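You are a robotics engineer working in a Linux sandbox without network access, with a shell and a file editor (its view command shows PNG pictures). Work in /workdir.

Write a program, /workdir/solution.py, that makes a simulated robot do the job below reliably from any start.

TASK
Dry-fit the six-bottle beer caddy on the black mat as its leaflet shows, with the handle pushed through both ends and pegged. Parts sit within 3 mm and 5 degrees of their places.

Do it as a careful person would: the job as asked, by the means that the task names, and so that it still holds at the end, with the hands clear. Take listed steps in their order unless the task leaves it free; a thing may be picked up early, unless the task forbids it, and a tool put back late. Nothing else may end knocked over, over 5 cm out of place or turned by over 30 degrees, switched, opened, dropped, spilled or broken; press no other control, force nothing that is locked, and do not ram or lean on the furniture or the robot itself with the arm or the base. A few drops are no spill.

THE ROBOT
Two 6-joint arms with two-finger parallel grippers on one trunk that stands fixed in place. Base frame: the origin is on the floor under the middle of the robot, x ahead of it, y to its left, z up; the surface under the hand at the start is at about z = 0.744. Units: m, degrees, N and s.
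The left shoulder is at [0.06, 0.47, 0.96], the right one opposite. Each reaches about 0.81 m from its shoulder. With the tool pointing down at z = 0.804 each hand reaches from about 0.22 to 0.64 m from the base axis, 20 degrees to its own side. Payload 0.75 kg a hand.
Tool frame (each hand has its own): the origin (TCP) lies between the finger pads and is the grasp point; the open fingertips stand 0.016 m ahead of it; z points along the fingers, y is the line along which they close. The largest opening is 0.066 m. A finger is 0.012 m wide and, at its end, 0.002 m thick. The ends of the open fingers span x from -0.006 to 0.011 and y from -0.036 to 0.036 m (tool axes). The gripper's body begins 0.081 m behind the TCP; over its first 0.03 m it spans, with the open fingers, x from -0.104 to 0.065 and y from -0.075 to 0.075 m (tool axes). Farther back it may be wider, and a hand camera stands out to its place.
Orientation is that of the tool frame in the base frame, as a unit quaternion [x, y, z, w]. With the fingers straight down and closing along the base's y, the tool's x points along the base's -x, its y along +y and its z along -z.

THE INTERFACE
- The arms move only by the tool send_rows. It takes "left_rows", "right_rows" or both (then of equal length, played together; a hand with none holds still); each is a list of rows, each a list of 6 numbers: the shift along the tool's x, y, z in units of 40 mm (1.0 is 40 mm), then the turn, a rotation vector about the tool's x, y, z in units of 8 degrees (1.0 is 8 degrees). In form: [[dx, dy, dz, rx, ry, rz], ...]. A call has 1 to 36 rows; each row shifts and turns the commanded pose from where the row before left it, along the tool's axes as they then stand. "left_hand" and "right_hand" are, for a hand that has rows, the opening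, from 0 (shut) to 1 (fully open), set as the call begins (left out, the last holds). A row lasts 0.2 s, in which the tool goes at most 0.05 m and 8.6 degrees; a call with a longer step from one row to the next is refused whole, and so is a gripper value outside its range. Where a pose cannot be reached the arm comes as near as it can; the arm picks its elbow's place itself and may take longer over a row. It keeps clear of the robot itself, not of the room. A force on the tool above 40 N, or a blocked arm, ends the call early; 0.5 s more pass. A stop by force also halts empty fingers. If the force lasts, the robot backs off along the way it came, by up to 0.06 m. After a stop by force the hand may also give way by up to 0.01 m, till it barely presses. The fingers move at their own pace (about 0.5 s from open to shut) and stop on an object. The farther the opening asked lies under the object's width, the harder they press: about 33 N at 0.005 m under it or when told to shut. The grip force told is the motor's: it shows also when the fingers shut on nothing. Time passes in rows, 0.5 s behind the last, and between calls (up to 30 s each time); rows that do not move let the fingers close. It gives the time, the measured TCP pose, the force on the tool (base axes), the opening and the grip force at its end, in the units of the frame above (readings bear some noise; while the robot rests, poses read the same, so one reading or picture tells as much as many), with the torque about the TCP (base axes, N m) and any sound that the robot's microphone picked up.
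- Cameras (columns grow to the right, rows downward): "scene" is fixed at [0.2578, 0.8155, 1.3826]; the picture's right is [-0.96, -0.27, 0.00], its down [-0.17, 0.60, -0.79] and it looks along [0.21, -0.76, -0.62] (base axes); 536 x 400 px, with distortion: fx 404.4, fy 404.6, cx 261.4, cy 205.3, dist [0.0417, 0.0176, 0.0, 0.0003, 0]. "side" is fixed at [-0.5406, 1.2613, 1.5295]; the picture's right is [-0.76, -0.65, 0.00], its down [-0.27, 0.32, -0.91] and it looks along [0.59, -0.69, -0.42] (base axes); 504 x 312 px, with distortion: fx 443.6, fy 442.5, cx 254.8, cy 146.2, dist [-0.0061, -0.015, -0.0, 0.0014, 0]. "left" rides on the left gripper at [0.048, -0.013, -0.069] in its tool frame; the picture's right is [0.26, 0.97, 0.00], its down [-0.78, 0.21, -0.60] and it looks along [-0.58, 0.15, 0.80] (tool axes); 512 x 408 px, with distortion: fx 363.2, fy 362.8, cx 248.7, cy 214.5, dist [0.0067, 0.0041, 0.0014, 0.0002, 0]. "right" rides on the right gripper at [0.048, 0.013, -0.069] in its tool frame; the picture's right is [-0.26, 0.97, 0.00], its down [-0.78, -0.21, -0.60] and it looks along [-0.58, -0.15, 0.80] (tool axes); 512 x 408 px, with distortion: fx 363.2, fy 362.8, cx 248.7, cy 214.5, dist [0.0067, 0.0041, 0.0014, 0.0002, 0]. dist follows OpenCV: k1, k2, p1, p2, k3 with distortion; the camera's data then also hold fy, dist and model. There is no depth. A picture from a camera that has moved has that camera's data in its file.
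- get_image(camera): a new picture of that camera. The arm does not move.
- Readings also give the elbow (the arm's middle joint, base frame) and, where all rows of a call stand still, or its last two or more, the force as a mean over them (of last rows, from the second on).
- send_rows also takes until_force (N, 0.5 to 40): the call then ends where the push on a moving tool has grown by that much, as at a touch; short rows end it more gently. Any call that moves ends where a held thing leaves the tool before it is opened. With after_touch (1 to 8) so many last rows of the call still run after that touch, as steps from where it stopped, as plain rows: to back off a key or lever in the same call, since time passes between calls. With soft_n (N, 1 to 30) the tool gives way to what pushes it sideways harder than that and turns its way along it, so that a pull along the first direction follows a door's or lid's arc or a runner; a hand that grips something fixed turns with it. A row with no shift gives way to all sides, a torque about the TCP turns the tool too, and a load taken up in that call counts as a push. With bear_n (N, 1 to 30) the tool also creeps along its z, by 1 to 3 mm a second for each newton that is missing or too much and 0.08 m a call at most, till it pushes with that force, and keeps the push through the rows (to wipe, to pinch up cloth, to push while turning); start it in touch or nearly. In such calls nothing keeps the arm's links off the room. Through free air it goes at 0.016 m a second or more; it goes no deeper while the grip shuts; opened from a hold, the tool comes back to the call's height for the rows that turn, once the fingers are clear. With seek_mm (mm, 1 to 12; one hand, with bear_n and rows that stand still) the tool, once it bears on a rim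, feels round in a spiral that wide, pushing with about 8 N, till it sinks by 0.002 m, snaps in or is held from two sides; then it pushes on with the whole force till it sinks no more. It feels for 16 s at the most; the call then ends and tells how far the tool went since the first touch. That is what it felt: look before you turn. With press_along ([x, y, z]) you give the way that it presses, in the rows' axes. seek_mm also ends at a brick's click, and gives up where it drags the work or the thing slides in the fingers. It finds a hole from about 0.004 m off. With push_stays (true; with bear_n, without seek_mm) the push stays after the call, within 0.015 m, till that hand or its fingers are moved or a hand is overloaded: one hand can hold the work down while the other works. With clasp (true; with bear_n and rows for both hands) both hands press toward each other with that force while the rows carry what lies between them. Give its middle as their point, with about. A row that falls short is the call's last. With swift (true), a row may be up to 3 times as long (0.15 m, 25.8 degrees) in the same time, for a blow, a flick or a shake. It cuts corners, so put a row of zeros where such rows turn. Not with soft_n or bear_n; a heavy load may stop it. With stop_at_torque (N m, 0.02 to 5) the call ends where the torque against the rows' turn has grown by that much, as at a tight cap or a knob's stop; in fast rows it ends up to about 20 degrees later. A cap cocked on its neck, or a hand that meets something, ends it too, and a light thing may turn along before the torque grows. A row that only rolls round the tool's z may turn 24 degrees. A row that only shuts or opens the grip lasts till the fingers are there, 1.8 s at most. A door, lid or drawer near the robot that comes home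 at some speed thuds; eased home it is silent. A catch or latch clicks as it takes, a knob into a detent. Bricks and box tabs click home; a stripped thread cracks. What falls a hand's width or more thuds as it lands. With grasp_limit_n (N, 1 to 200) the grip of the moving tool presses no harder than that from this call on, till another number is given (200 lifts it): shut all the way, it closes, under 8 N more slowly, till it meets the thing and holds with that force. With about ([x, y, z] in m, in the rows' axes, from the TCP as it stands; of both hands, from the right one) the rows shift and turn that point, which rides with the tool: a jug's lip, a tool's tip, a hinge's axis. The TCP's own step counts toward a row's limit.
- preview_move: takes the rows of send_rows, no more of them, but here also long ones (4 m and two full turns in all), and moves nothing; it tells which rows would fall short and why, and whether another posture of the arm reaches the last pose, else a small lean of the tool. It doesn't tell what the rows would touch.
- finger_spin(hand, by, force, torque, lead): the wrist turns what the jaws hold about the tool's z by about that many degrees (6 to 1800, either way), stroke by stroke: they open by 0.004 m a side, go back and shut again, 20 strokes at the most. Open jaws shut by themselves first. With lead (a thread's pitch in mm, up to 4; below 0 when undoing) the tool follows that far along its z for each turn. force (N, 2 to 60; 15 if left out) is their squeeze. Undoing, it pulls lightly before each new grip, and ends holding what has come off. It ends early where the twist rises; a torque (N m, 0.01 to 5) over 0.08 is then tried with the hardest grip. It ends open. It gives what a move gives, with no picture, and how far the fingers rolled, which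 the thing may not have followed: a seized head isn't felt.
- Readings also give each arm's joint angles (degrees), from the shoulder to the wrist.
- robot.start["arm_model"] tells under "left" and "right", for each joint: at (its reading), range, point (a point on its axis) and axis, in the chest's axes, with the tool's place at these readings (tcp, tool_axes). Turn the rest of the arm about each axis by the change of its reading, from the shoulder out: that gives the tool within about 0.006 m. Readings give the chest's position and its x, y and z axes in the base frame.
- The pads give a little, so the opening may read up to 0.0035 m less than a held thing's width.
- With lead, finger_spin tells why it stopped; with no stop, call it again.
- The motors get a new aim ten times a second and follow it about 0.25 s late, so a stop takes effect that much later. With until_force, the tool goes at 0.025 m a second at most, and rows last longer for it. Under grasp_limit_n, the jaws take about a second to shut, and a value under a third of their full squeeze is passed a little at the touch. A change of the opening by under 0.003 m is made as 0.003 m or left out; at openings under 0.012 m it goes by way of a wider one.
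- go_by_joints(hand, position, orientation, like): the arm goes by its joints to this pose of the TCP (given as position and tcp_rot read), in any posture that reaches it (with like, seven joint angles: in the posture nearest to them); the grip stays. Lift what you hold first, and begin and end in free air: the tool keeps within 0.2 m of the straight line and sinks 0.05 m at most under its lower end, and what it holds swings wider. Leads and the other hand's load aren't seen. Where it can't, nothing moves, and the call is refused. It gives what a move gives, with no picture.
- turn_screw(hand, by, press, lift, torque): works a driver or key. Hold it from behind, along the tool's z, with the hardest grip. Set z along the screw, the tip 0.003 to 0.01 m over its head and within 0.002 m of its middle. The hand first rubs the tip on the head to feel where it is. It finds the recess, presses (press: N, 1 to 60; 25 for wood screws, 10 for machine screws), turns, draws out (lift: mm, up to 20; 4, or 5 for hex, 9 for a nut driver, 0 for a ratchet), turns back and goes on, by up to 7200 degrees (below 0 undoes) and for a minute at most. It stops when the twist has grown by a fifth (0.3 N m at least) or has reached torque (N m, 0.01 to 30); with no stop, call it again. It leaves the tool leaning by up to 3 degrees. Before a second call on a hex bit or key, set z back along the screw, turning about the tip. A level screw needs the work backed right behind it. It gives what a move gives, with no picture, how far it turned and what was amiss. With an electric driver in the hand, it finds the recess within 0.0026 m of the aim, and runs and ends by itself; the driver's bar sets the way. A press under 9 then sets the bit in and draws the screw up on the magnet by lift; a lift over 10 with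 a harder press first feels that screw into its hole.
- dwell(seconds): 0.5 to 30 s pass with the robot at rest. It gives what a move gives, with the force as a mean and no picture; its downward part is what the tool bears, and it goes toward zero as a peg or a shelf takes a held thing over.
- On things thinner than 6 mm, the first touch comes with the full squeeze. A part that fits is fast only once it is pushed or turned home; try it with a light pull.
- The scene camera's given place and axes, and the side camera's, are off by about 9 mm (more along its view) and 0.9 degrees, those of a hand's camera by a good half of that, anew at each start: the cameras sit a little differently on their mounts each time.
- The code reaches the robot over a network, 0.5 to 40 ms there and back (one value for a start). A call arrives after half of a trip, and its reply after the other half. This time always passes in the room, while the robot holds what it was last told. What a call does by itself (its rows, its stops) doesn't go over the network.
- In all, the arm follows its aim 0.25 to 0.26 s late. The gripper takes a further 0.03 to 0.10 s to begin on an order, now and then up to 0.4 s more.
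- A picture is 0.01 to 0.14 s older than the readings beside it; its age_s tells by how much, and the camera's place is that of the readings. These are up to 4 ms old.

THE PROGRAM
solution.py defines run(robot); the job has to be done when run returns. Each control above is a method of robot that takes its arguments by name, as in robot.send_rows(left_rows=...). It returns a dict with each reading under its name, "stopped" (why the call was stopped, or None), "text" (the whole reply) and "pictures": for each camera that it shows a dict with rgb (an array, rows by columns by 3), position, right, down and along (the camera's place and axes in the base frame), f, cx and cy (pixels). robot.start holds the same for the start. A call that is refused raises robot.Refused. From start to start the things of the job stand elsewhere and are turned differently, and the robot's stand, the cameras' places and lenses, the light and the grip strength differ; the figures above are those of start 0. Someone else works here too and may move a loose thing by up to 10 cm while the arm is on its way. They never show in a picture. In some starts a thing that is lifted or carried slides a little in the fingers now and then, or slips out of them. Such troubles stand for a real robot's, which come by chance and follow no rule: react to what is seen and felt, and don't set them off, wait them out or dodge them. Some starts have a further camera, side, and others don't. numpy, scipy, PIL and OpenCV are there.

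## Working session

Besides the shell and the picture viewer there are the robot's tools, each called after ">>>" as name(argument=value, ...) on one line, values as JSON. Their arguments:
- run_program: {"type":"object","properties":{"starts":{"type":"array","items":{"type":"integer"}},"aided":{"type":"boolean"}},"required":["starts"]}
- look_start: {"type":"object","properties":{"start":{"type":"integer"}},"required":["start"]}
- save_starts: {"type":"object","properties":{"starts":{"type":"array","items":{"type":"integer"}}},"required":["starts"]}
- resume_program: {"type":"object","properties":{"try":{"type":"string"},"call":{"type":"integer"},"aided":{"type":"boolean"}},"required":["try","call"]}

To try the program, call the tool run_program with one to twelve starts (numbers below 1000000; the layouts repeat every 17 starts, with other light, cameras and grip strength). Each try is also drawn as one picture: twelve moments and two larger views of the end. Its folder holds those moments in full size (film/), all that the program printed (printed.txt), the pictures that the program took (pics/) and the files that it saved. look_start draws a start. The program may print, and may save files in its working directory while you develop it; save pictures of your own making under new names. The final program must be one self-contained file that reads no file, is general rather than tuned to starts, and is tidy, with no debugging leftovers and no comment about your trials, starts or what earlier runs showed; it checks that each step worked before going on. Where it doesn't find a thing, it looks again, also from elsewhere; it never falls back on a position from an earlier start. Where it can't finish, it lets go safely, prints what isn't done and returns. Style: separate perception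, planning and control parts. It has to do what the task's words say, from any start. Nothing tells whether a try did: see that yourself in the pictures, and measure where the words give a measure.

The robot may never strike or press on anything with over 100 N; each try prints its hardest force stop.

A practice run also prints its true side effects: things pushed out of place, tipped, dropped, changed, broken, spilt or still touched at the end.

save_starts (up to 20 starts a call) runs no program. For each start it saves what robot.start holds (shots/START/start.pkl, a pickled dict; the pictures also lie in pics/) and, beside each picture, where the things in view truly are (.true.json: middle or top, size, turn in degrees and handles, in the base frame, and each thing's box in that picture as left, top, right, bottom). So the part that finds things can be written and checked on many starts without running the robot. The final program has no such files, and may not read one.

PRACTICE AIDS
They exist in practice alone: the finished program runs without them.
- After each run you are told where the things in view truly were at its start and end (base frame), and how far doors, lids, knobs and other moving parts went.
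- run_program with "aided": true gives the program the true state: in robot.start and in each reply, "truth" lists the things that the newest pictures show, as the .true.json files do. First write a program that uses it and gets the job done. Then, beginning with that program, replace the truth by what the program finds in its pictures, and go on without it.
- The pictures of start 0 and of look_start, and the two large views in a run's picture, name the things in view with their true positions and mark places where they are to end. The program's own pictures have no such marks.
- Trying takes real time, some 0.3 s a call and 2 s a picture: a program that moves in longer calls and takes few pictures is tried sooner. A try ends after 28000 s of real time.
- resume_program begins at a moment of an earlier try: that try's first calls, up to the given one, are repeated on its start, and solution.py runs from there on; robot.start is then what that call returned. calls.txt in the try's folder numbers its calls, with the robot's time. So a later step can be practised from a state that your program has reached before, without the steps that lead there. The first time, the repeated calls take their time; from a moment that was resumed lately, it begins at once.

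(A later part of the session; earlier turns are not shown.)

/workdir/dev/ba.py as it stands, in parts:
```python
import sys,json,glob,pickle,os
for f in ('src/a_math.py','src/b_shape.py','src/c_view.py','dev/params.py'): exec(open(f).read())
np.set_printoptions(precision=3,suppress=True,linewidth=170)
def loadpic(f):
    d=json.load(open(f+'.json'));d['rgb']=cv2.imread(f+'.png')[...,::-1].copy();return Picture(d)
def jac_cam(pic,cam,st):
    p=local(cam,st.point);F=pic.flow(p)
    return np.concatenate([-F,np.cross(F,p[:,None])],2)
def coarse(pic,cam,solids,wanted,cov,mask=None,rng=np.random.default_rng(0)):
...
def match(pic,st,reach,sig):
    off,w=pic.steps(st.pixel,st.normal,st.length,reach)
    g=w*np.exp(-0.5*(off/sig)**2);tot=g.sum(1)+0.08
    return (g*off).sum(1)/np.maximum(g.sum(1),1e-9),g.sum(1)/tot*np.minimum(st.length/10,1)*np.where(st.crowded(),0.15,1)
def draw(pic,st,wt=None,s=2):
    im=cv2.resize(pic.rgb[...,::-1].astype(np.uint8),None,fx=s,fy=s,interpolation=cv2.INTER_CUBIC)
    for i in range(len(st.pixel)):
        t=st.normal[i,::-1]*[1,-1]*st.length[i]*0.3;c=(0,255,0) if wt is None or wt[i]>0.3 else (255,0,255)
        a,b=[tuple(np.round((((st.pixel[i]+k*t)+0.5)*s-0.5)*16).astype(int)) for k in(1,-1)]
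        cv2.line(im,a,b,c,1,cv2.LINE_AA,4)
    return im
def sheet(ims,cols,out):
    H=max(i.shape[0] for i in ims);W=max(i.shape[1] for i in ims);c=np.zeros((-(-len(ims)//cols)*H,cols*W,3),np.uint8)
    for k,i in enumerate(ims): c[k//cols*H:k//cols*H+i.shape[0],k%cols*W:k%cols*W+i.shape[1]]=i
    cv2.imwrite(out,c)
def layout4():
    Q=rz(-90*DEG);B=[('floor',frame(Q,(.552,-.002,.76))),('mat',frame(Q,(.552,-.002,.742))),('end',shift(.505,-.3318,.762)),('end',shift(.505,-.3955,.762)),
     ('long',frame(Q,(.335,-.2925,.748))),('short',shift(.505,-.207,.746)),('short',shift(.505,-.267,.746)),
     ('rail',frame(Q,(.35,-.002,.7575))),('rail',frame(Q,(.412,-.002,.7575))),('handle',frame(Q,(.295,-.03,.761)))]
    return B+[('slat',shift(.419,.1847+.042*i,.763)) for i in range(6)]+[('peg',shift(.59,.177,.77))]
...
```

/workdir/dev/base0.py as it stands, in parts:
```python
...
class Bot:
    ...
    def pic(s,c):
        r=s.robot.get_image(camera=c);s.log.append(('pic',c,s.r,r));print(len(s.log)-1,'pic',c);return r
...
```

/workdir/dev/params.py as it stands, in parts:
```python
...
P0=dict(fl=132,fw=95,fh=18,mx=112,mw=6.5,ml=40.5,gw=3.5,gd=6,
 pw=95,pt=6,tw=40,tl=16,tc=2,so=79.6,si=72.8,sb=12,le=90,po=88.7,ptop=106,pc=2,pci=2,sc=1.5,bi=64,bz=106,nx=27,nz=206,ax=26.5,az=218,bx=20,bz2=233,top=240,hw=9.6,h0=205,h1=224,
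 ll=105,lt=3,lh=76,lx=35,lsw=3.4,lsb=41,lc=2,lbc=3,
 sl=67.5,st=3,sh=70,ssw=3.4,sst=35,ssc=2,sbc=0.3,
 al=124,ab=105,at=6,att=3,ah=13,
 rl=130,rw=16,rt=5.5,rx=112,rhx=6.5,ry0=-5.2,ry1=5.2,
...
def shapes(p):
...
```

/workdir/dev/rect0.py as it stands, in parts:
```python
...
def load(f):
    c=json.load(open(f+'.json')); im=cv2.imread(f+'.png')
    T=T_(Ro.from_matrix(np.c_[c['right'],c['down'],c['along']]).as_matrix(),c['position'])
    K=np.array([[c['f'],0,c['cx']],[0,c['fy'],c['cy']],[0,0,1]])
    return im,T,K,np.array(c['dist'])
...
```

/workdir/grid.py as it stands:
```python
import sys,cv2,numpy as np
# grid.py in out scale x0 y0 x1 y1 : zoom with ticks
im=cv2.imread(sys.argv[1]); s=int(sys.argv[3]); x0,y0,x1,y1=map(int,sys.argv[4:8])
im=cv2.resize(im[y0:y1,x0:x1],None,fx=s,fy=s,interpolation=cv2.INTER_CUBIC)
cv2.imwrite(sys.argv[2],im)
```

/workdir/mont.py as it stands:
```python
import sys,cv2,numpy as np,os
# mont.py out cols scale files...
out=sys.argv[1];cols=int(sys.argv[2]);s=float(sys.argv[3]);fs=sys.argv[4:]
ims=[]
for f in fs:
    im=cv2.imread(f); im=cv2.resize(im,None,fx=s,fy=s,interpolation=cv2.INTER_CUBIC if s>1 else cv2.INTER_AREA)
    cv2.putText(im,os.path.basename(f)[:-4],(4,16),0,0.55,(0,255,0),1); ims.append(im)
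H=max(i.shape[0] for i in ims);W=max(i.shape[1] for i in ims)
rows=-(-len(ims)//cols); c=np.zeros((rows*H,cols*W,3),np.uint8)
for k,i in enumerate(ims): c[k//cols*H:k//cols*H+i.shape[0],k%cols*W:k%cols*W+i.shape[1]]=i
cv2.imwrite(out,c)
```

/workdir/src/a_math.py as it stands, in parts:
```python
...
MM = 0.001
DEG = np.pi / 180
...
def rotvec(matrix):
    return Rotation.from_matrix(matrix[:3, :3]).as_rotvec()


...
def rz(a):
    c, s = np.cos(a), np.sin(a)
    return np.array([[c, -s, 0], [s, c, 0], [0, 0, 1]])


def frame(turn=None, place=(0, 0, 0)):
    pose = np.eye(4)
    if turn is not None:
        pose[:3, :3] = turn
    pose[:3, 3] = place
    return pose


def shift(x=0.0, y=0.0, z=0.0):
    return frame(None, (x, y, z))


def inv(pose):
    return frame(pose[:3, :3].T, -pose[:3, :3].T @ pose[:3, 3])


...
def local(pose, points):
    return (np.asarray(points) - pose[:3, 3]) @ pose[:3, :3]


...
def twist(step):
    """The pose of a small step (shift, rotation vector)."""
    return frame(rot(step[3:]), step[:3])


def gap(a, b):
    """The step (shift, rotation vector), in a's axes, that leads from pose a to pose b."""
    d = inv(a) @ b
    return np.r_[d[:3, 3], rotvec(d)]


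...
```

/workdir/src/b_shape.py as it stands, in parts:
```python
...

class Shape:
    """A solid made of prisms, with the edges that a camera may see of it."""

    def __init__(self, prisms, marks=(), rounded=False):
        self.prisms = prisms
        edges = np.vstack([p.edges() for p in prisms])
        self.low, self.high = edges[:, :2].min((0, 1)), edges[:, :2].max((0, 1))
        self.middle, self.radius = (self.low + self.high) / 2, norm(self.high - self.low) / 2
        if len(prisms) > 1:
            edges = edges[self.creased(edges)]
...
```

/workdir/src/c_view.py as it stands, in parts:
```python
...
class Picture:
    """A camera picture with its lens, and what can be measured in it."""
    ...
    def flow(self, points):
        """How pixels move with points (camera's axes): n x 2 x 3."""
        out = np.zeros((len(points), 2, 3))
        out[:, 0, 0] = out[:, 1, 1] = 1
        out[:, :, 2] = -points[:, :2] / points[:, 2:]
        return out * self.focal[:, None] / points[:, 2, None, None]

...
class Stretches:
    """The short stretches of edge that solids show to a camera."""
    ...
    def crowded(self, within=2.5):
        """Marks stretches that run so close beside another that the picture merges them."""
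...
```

View /workdir/v/a.png

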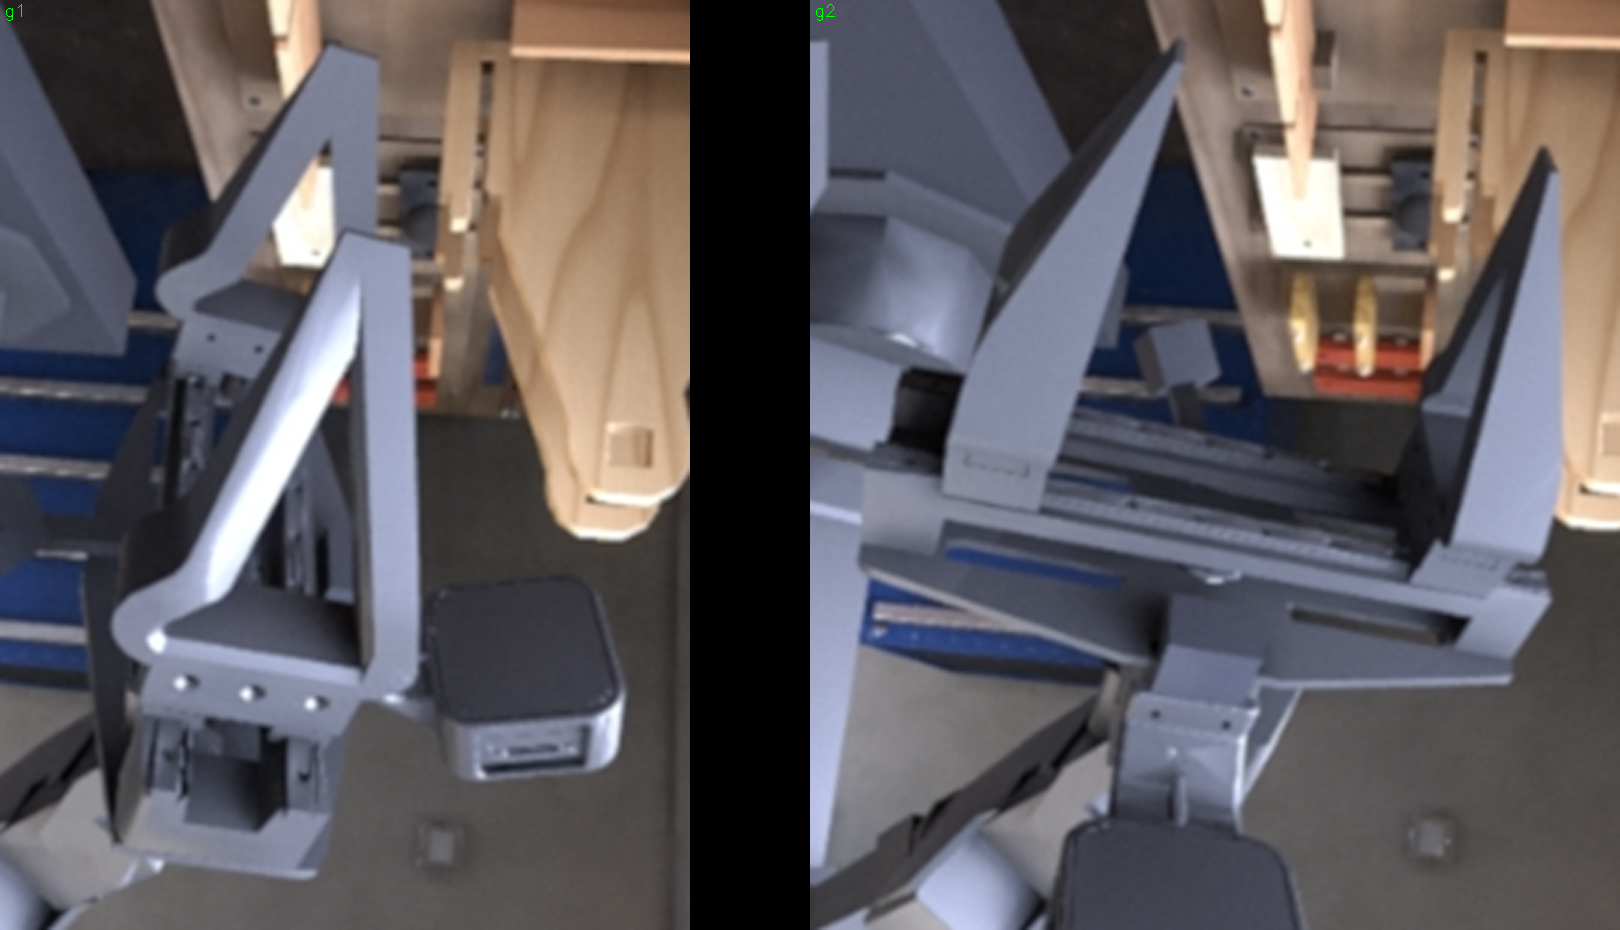

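```bash
cd /workdir && python - <<'EOF'
s=open('src/b_shape.py').read()
s=s.replace('''class Shape:
    """A solid made of prisms''','''class Taper:
    """The convex solid between two flat outlines (mm) that have equally many corners."""

    def __init__(self, first, second):
        self.corners = np.array([*first, *second], float) * MM
        n = len(first)
        self.faces = [[k, (k + 1) % n, n + (k + 1) % n, n + k] for k in range(n)]
        self.faces += [list(range(n)), list(range(n, 2 * n))]
        middles = np.array([self.corners[face].mean(0) for face in self.faces])
        normals = np.array([np.linalg.svd(self.corners[face] - middle)[2][2]
                            for face, middle in zip(self.faces, middles)])
        self.normals = normals * np.sign(np.sum(normals * (middles - self.corners.mean(0)), 1))[:, None]
        self.offsets = np.sum(self.normals * middles, 1)

    def distance(self, points):
        return np.max(points @ self.normals.T - self.offsets, 1)

    def entry(self, eye, points):
        rate = (points - eye) @ self.normals.T
        t = (self.offsets - self.normals @ eye) / np.where(np.abs(rate) < 1e-12, 1e-12, rate)
        enters = np.max(np.where(rate < 0, t, 0), 1)
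        return np.where(enters < np.min(np.where(rate < 0, 1, t), 1), enters, np.inf)

    def edges(self):
        n, c, out = len(self.corners) // 2, self.corners, self.normals
        return np.array([row for k in range(n) for row in (
            [c[k], c[(k + 1) % n], out[k], out[n]], [c[n + k], c[n + (k + 1) % n], out[k], out[n + 1]],
            [c[k], c[n + k], out[k], out[k - 1]])])


class Shape:
    """A solid made of prisms''')
open('src/b_shape.py','w').write(s)
EOF
cat > dev/ba2.py <<'EOF'
exec(open('dev/ba.py').read().split("if __name__")[0])
P=dict(P0);P.update(mat_x=153,mat_y=112)
cams=pickle.load(open('dev/cams4.pkl','rb'));keys=sorted(cams);pics={k:loadpic('runs/004_start4/pics/'+k) for k in keys}
B=layout4();B[9]=('handle',frame(rz(-87*DEG),(.292,-.03,.761)));B.append(('slat',shift(.409,.1847,.763)));B.append(('peg',shift(.565,.277,.77)))
fixed=set('fl fw fh pw pt ll lt lh sl st sh al at ah rl rw rt gr tl tc tw sbc gl gt gs gc gd top'.split())
names=[n for n in P if n not in fixed]
def active(k): return [i for i in range(len(B)) if not((i==10 and k>='035') or (i==16 and False) or (i==17 and k<'035'))]
B0=[T.copy() for n,T in B];nb=len(B);N=len(names)+6*nb+6*len(keys);Pinit=dict(P)
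for it,sig in enumerate((3,2.5,2,1.5,1.2,1,0.8,0.7,0.7,0.6)):
    S=shapes(P);dS={}
    for n in names:
        q=dict(P);q[n]+=0.01;S2=shapes(q)
        dS[n]={m:(S2[m].edges[:,:2]-S[m].edges[:,:2])/0.01 for m in S if S2[m].edges.shape==S[m].edges.shape and np.abs(S2[m].edges-S[m].edges).max()>1e-9}
    H=np.zeros((N,N));g=np.zeros(N);ims=[];rs=[]
    for ki,k in enumerate(keys):
        act=active(k);solids=[(S[B[i][0]],B[i][1]) for i in act];pic=pics[k];cam=cams[k]
        st=Stretches(pic,cam,solids,range(len(act)));r,w=match(pic,st,6,sig);w=w*np.where(st.crowded(),0.3,1)
        J=np.zeros((len(r),N));o=len(names)+6*nb+6*ki
        J[:,o:o+6]=np.einsum('ni,nij->nj',st.normal,jac_cam(pic,cam,st))
        G=np.einsum('ni,nij->nj',st.normal,pic.flow(local(cam,st.point)))@cam[:3,:3].T
        for a,i in enumerate(act):
            m=st.owner==a;T=B[i][1];Gl=G[m]@T[:3,:3];o=len(names)+6*i
            J[m,o:o+3]=Gl;J[m,o+3:o+6]=np.cross(local(T,st.point[m]),Gl)
            for ni,n in enumerate(names):
                if B[i][0] in dS[n]:
                    d=dS[n][B[i][0]][st.edge[m]];s=st.share[m,None];J[m,ni]=np.sum(Gl*(d[:,0]*(1-s)+d[:,1]*s),1)
        w=w/0.4**2;H+=(J.T*w)@J;g+=J.T@(w*r);rs.append(np.sqrt(np.sum(w*r*r)/w.sum()))
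        if sig==0.6: im=draw(pic,st,w*0.16,s=2);cv2.imwrite('v/ba_%s.png'%k,im)
    pr=np.r_[np.full(len(names),1/3.**2),np.tile([1/.005**2]*2+[1/.0005**2]+[1/.003**2]*2+[1/.05**2],nb),np.full(6*len(keys),1.)]
    pr[len(names):len(names)+6]=1e12
    x=np.r_[[P[n]-Pinit[n] for n in names],np.concatenate([gap(B0[i],B[i][1]) for i in range(nb)]),np.zeros(6*len(keys))]
    C=np.linalg.inv(H+np.diag(pr));d=C@(g-pr*x)
    for ni,n in enumerate(names): P[n]+=d[ni]
    for i in range(nb): B[i]=(B[i][0],B[i][1]@twist(d[len(names)+6*i:][:6]))
    for ki,k in enumerate(keys): cams[k]=cams[k]@twist(d[len(names)+6*nb+6*ki:][:6])
    print(sig,np.mean(rs).round(3))
print(' '.join('%s=%.2f(%.2f)'%(n,P[n],np.sqrt(C[i,i])) for i,n in enumerate(names)))
for n,T in B: print(n,(T[:3,3]*1000).round(1),(rotvec(T)/DEG).round(2))
pickle.dump((P,B,cams),open('dev/ba2.pkl','wb'))
EOF
time python dev/ba2.py
```

```text
3 1.136
2.5 0.918
2 0.744
1.5 0.632
1.2 0.57
1 0.524
0.8 0.471
0.7 0.446
0.7 0.437
0.6 0.412
mx=111.86(0.02) mw=6.17(0.01) ml=40.44(0.04) gw=3.29(0.02) so=79.59(0.03) si=72.56(0.04) sb=11.49(0.09) le=89.22(0.06) po=89.56(0.05) ptop=104.29(0.07) pc=2.02(0.08) pci=1.92(0.08) sc=1.57(0.14) bi=63.66(0.05) bz=105.33(0.20) nx=27.84(0.12) nz=206.10(0.37) ax=27.35(0.11) az=221.86(0.33) bx=21.24(0.10) bz2=234.30(0.12) hw=9.67(0.04) h0=206.47(0.07) h1=225.86(0.07) lx=35.89(0.03) lsw=3.47(0.02) lsb=41.01(0.06) lc=2.00(0.05) lbc=1.70(0.27) ssw=4.03(0.05) sst=35.95(0.14) ssc=-1.32(0.23) ab=105.39(0.03) att=2.88(0.01) rx=112.06(0.04) rhx=6.74(0.03) ry0=-5.48(0.04) ry1=5.62(0.04) hl=150.96(0.09) hs=10.21(0.04) hc=5.00(0.17) hx=128.58(0.11) hr=4.14(0.07) mat_x=154.24(0.06) mat_y=108.80(0.10)
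floor [552.  -2. 760.] [ -0.  -0. -90.]
mat [550.9  -1.2 742.4] [ -0.16  -0.14 -89.94]
end [ 506.  -332.5  762.7] [0.09 0.01 0.21]
end [ 506.2 -395.6  762.6] [0.09 0.03 0.38]
long [ 335.3 -292.9  747.9] [  0.04   0.28 -89.71]
short [ 505.5 -207.1  745.9] [-0.04 -0.14  0.37]
short [ 505.6 -267.1  745.7] [0.18 0.03 0.25]
rail [349.5  -2.1 757.5] [  0.12  -0.02 -89.89]
rail [411.8  -1.9 757.7] [ -0.14   0.27 -89.93]
handle [291.4 -29.2 761.4] [  0.14   0.19 -86.46]
slat [418.7 185.7 763.1] [ 0.12 -0.03 -0.07]
slat [418.7 228.1 763.1] [ 0.13  0.02 -0.11]
slat [418.7 270.6 763. ] [ 0.19  0.09 -0.09]
slat [418.8 313.1 762.9] [ 0.77  0.13 -0.05]
slat [418.8 355.3 762.9] [ 0.6  -0.07 -0.35]
slat [420.4 397.7 762.7] [ 0.25 -0.02 -0.3 ]
peg [590.5 178.  770.8] [-0.16  0.04  9.55]
slat [408.9 186.5 762.4] [ 0.04  0.07 -0.26]
peg [564.7 279.  770.3] [0.23 0.19 1.07]
real	0m16.706s
user	0m20.737s
sys	0m0.679s
```

```bash
cd /workdir && python mont.py v/a.png 4 0.47 v/ba_*.png
```

```text
(no output)
```

View /workdir/v/a.png

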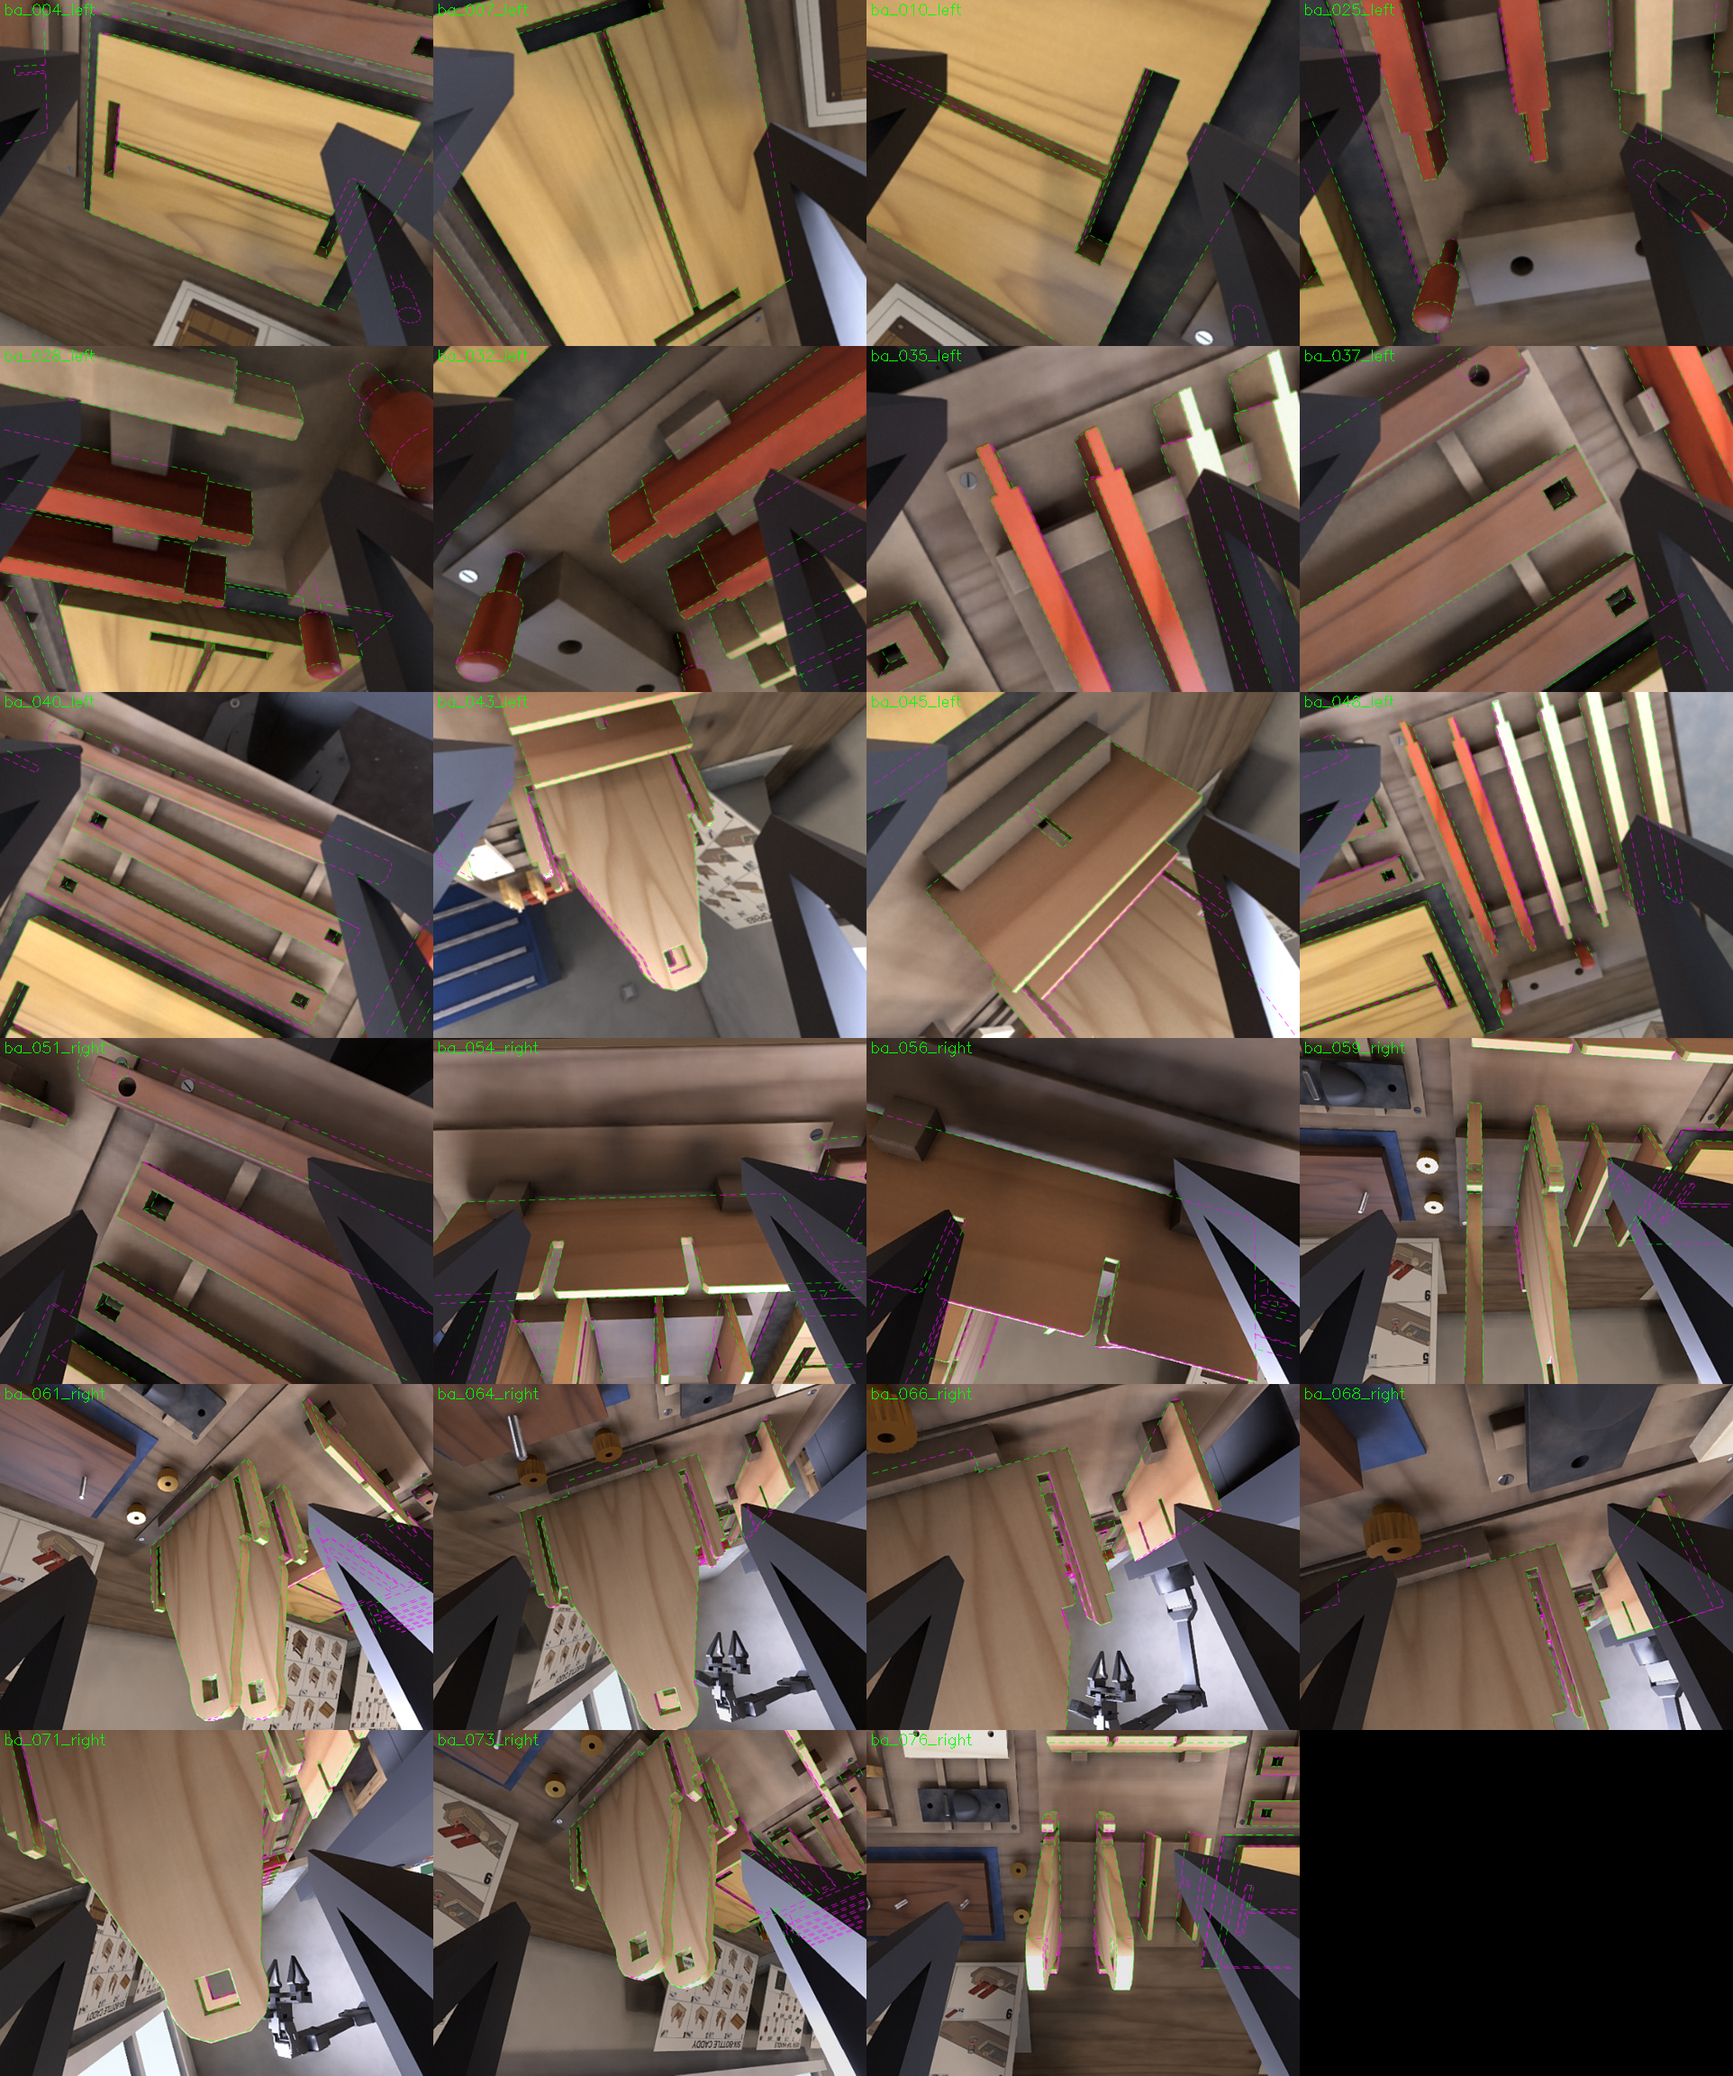

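```bash
cd /workdir && P=runs/004_start4/pics && python grid.py $P/037_left.png v/g1.png 4 100 0 320 150 && python grid.py $P/051_right.png v/g2.png 4 60 0 280 150 && python grid.py $P/045_left.png v/g3.png 4 130 90 350 240 && python grid.py $P/056_right.png v/g4.png 4 170 240 390 390 && python grid.py $P/025_left.png v/g5.png 4 70 258 290 408 && python grid.py $P/010_left.png v/g6.png 4 180 170 400 320 && python mont.py v/a.png 2 1 v/g[1-6].png
```

```text
(no output)
```

View /workdir/v/a.png

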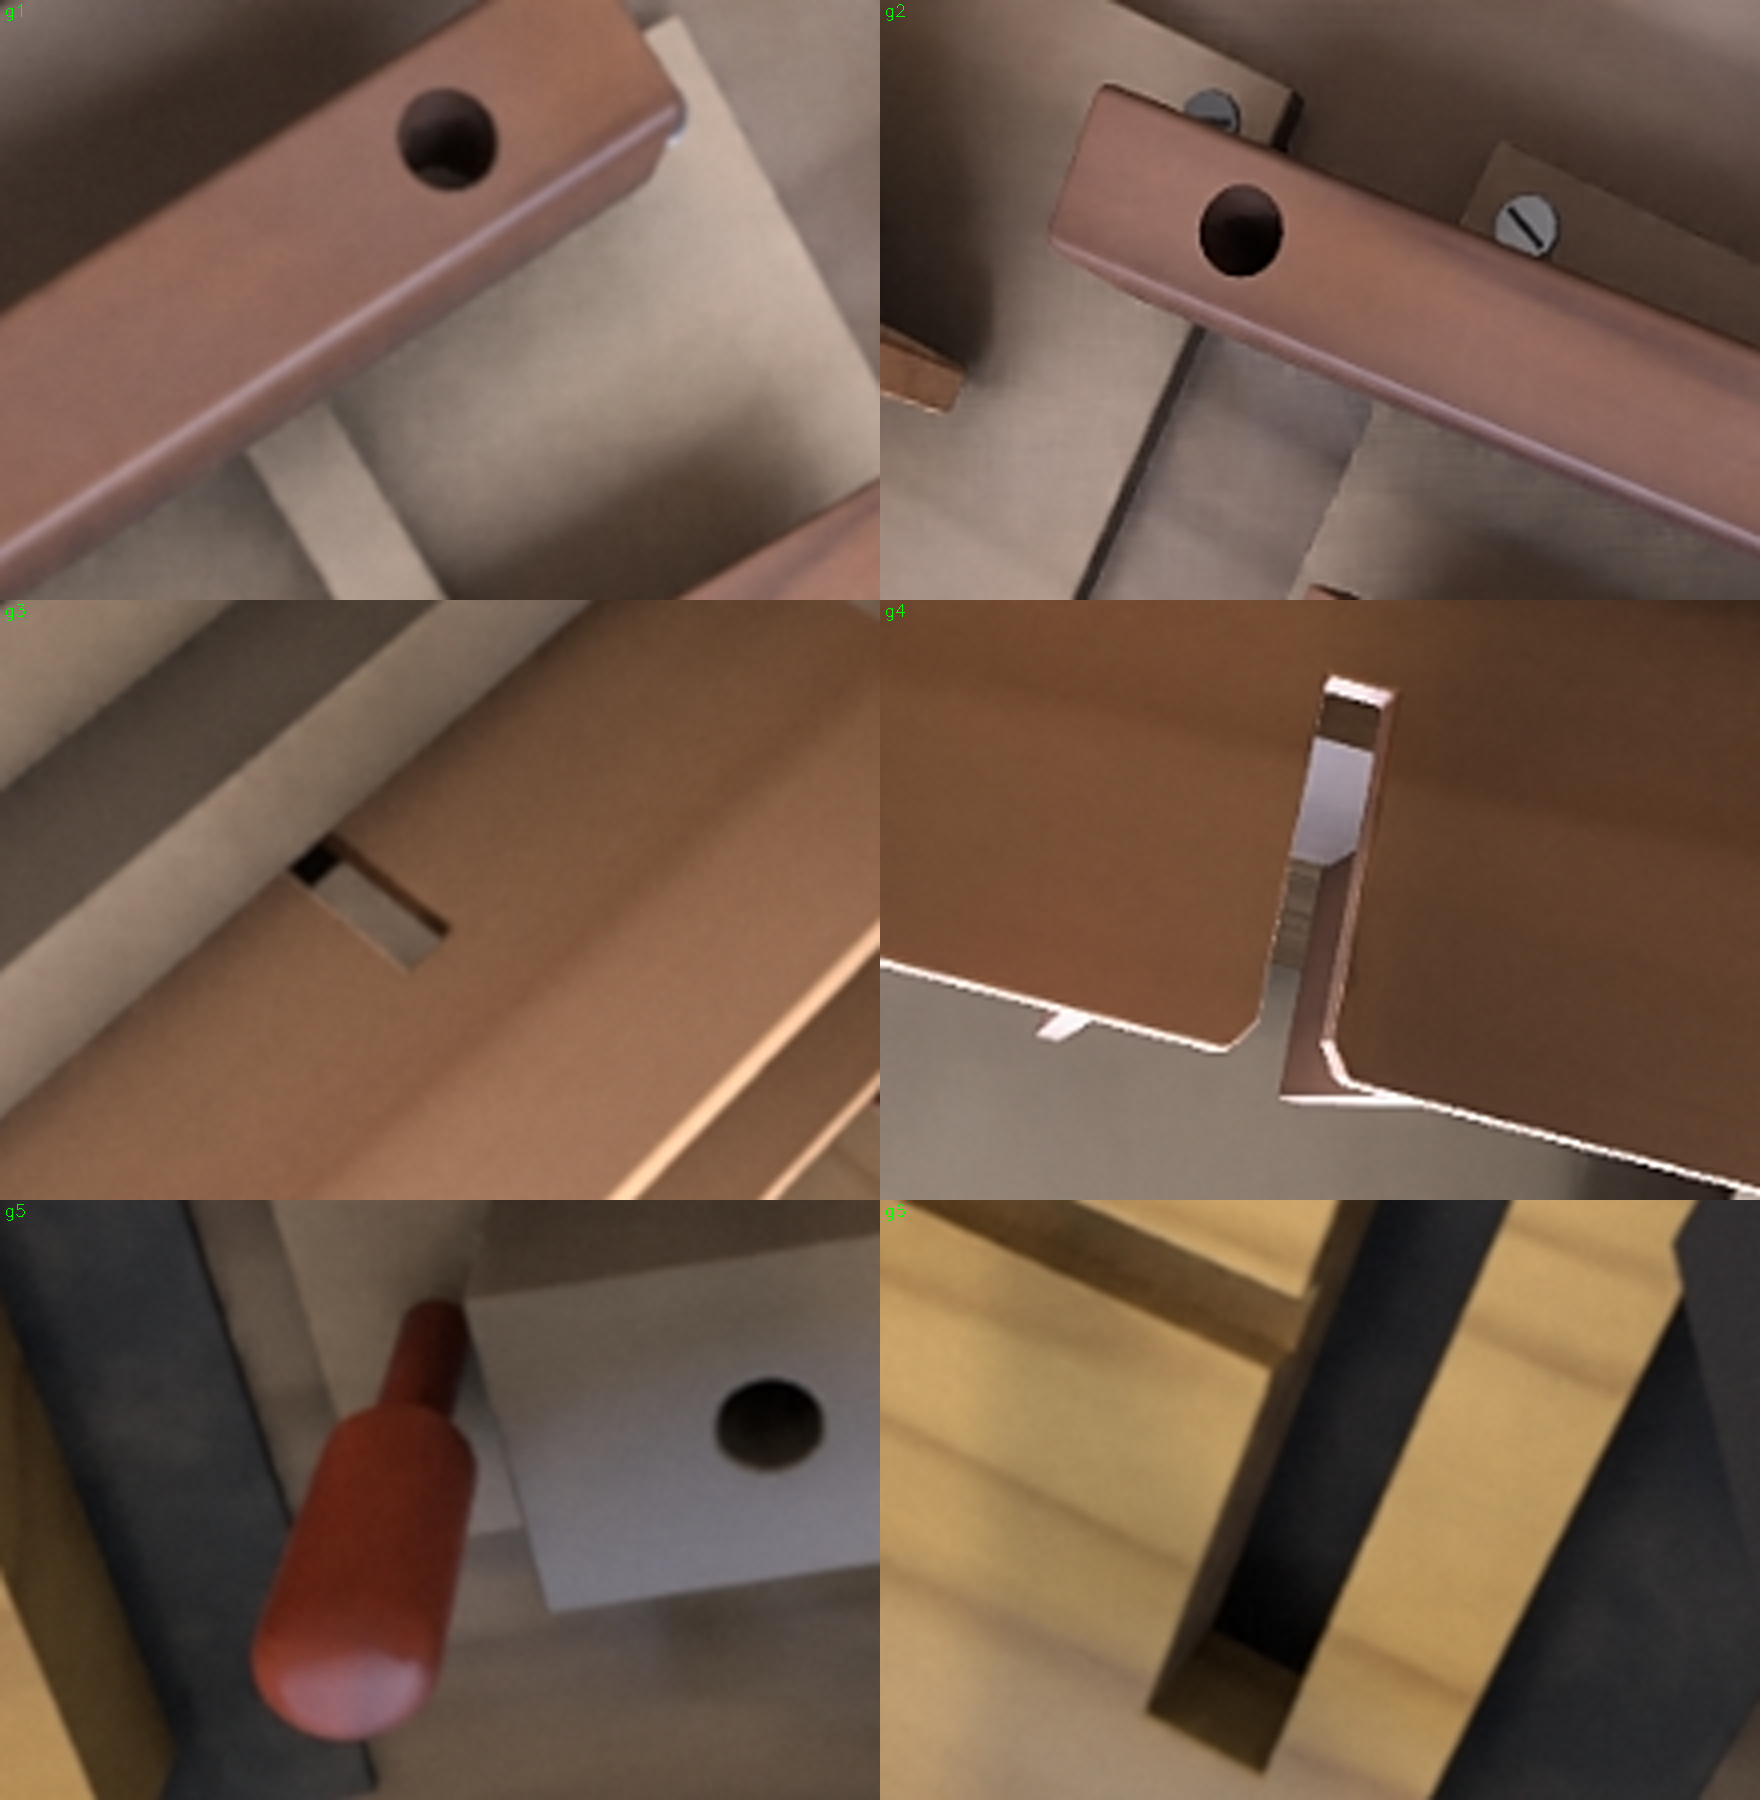

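```bash
cd /workdir && sed -i "s/^fixed=set('/fixed=set('hs hc ssc /; s/P.update(mat_x=153,mat_y=112)/P.update(mat_x=153,mat_y=110,hc=0.7)/" dev/ba2.py && cat > dev/ba2g.py <<'EOF'
import sys
src=open('dev/ba2.py').read()
G=float(sys.argv[1])
src=src.replace("B=layout4();","\nfor p in pics.values(): p.smooth=cv2.GaussianBlur(128*(p.rgb/128)**%f,(0,0),0.6)\nB=layout4();"%G).replace("print(sig,","(sig==0.6) and print(sig,").replace("for n,T in B: print","for n,T in B[9:16]: print").replace("if sig==0.6: im","if 0: im").replace("dev/ba2.pkl","dev/ba2_%s.pkl"%sys.argv[1])
exec(src)
EOF
python dev/ba2g.py 1.0 & python dev/ba2g.py 1.8 > /tmp/o2; wait; cat /tmp/o2
```

```text
0.6 0.402
mx=111.87(0.02) mw=6.17(0.01) ml=40.43(0.04) gw=3.29(0.02) so=79.59(0.03) si=72.54(0.04) sb=11.50(0.08) le=89.26(0.06) po=89.55(0.05) ptop=104.30(0.07) pc=2.02(0.08) pci=1.86(0.08) sc=1.57(0.14) bi=63.66(0.05) bz=105.28(0.20) nx=27.82(0.12) nz=206.08(0.37) ax=27.33(0.11) az=221.88(0.33) bx=21.24(0.10) bz2=234.31(0.11) hw=9.67(0.04) h0=206.48(0.07) h1=225.87(0.07) lx=35.90(0.03) lsw=3.46(0.02) lsb=41.03(0.06) lc=2.00(0.05) lbc=1.66(0.27) ssw=3.92(0.06) sst=35.92(0.14) ab=105.37(0.03) att=2.88(0.01) rx=112.11(0.04) rhx=6.72(0.03) ry0=-5.46(0.04) ry1=5.59(0.04) hl=150.78(0.10) hx=128.83(0.11) hr=4.21(0.07) mat_x=154.78(0.06) mat_y=107.71(0.10)
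handle [292.3 -30.  762.1] [  0.38   0.2  -86.47]
slat [418.7 185.6 763.1] [ 0.19 -0.03 -0.05]
slat [418.7 228.  763.2] [ 0.19 -0.   -0.07]
slat [418.7 270.6 763. ] [ 0.21  0.04 -0.07]
slat [418.9 313.2 763. ] [ 0.8   0.09 -0.05]
slat [418.9 355.4 763. ] [ 0.62 -0.12 -0.4 ]
slat [421.2 398.1 762.7] [ 0.28 -0.03 -0.34]
0.6 0.418
mx=111.95(0.02) mw=6.29(0.01) ml=40.61(0.04) gw=3.38(0.02) so=79.68(0.03) si=72.47(0.04) sb=11.58(0.08) le=89.23(0.06) po=89.50(0.05) ptop=104.29(0.07) pc=2.04(0.08) pci=1.83(0.08) sc=1.50(0.14) bi=63.66(0.05) bz=105.02(0.20) nx=27.74(0.12) nz=206.04(0.37) ax=27.29(0.11) az=221.88(0.33) bx=21.14(0.10) bz2=234.42(0.12) hw=9.73(0.04) h0=206.41(0.07) h1=225.90(0.07) lx=35.90(0.03) lsw=3.47(0.02) lsb=41.03(0.06) lc=1.99(0.06) lbc=2.97(0.15) ssw=3.57(0.05) sst=35.92(0.14) ab=105.21(0.03) att=2.86(0.01) rx=112.09(0.04) rhx=6.83(0.03) ry0=-5.62(0.04) ry1=5.71(0.04) hl=150.80(0.09) hx=128.65(0.10) hr=4.20(0.06) mat_x=154.44(0.05) mat_y=109.06(0.10)
handle [291.9 -29.6 762.1] [  0.42   0.06 -86.58]
slat [418.9 185.7 762.7] [ 0.27 -0.13 -0.01]
slat [418.9 228.6 762.8] [ 0.18 -0.11 -0.15]
slat [418.7 271.4 763. ] [ 0.22  0.09 -0.14]
slat [418.8 314.1 763.2] [ 0.71  0.17 -0.17]
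slat [418.3 356.6 763.2] [ 0.59 -0.09 -0.49]
slat [420.8 399.4 762.6] [ 0.14 -0.05 -0.5 ]
```

```bash
cd /workdir && cat > dev/fing.py <<'EOF'
exec(open('dev/ba.py').read().split("if __name__")[0])
F0=dict(xa0=-5,xb0=7,xa1=-15,xb1=33,yi0=0.5,yo0=2.5,yi1=3,yo1=18,za=-3,xw=3,wa1=-7,wb1=24,zb=-42,ry=64,rz0=-68,rz1=-92,rx0=-12,rx1=26)
def finger(p,s):
    class O: pass
    o=O();o.__dict__.update(p);zt=16;Z=-45
    L=lambda a,b,z:a+(b-a)*(z-zt)/(Z-zt)
    def sec(x0,x1,z): yi,yo=s*L(o.yi0,o.yi1,z),s*L(o.yo0,o.yo1,z);return [(x0,yi,z),(x1,yi,z),(x1,yo,z),(x0,yo,z)]
    xa=lambda z:L(o.xa0,o.xa1,z);xb=lambda z:L(o.xb0,o.xb1,z)
    sh=Shape([Taper(sec(xa(zt),xb(zt),zt),sec(xa(o.za),xb(o.za),o.za)),Taper(sec(xa(o.za),o.xw,o.za),sec(xa(Z),o.wa1,Z)),Taper(sec(o.xw,xb(o.za),o.za),sec(o.wb1,xb(Z),Z))])
    z=sh.edges[:,:2,2];keep=~((np.abs(z[:,0]-z[:,1])<1e-6)&(z[:,0]<0.01)&(np.abs(sh.edges[:,0,0]-sh.edges[:,1,0])>1e-6))&~(z.max(1)<-0.04)
    sh.edges=sh.edges[keep];sh.soft=sh.soft[keep];return sh
def pose(r,h): return frame(Rotation.from_quat(r[h+'_tcp_rot']).as_matrix(),r[h+'_position'])
log=pickle.load(open('runs/005_start4/log.pkl','rb'))
obs=[]
for i,e in enumerate(log):
    if e[0]=='pic':
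        pic=Picture(e[3]['pictures']['left']);r=e[2]
        if i<42: obs.append(dict(k=i,pic=pic,cam=inv(pose(r,'right'))@pic.told,w=r['right_gripper_width'],own=None))
        else: obs.append(dict(k=i,pic=pic,cam=inv(pose(r,'left'))@pic.told,w=r['left_gripper_width'],own='L'))
def solids(S,w): return [(S[0],shift(0,w/2,0)),(S[1],shift(0,-w/2,0))]
if __name__=='__main__':
    S=[finger(F0,1),finger(F0,-1)];ims=[]
    for o in obs:
        sd=[.012]*3+[.05]*3 if not o['own'] else [.005]*3+[.01]*3
        o['cam']=coarse(o['pic'],o['cam'],solids(S,o['w']),[0,1],np.diag(sd)**2)
        im=draw(o['pic'],Stretches(o['pic'],o['cam'],solids(S,o['w']),[0,1]),s=1);ims.append(im);print(o['k'],o['w'],o['cam'][:3,3])
    sheet(ims,4,'v/a.png');pickle.dump([o['cam'] for o in obs],open('dev/fcams.pkl','wb'))
EOF
python dev/fing.py
```

```text
5 0.0659 [-0.119  0.194 -0.026]
7 0.0659 [-0.189  0.037  0.098]
10 0.0659 [ 0.063  0.216 -0.009]
13 0.0659 [ 0.209  0.087 -0.022]
15 0.0659 [0.044 0.189 0.108]
18 0.0127 [ 0.236 -0.08  -0.016]
22 0.0127 [-0.221  0.059 -0.014]
25 0.0659 [-0.207 -0.093 -0.017]
30 0.0127 [-0.067 -0.244 -0.009]
34 0.0127 [-0.239  0.535  0.06 ]
36 0.0127 [-0.239  0.535  0.061]
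38 0.0127 [-0.239  0.535  0.061]
40 0.0127 [-0.239  0.535  0.061]
42 0.0061 [ 0.047 -0.019 -0.073]
44 0.0 [ 0.044 -0.012 -0.068]
```

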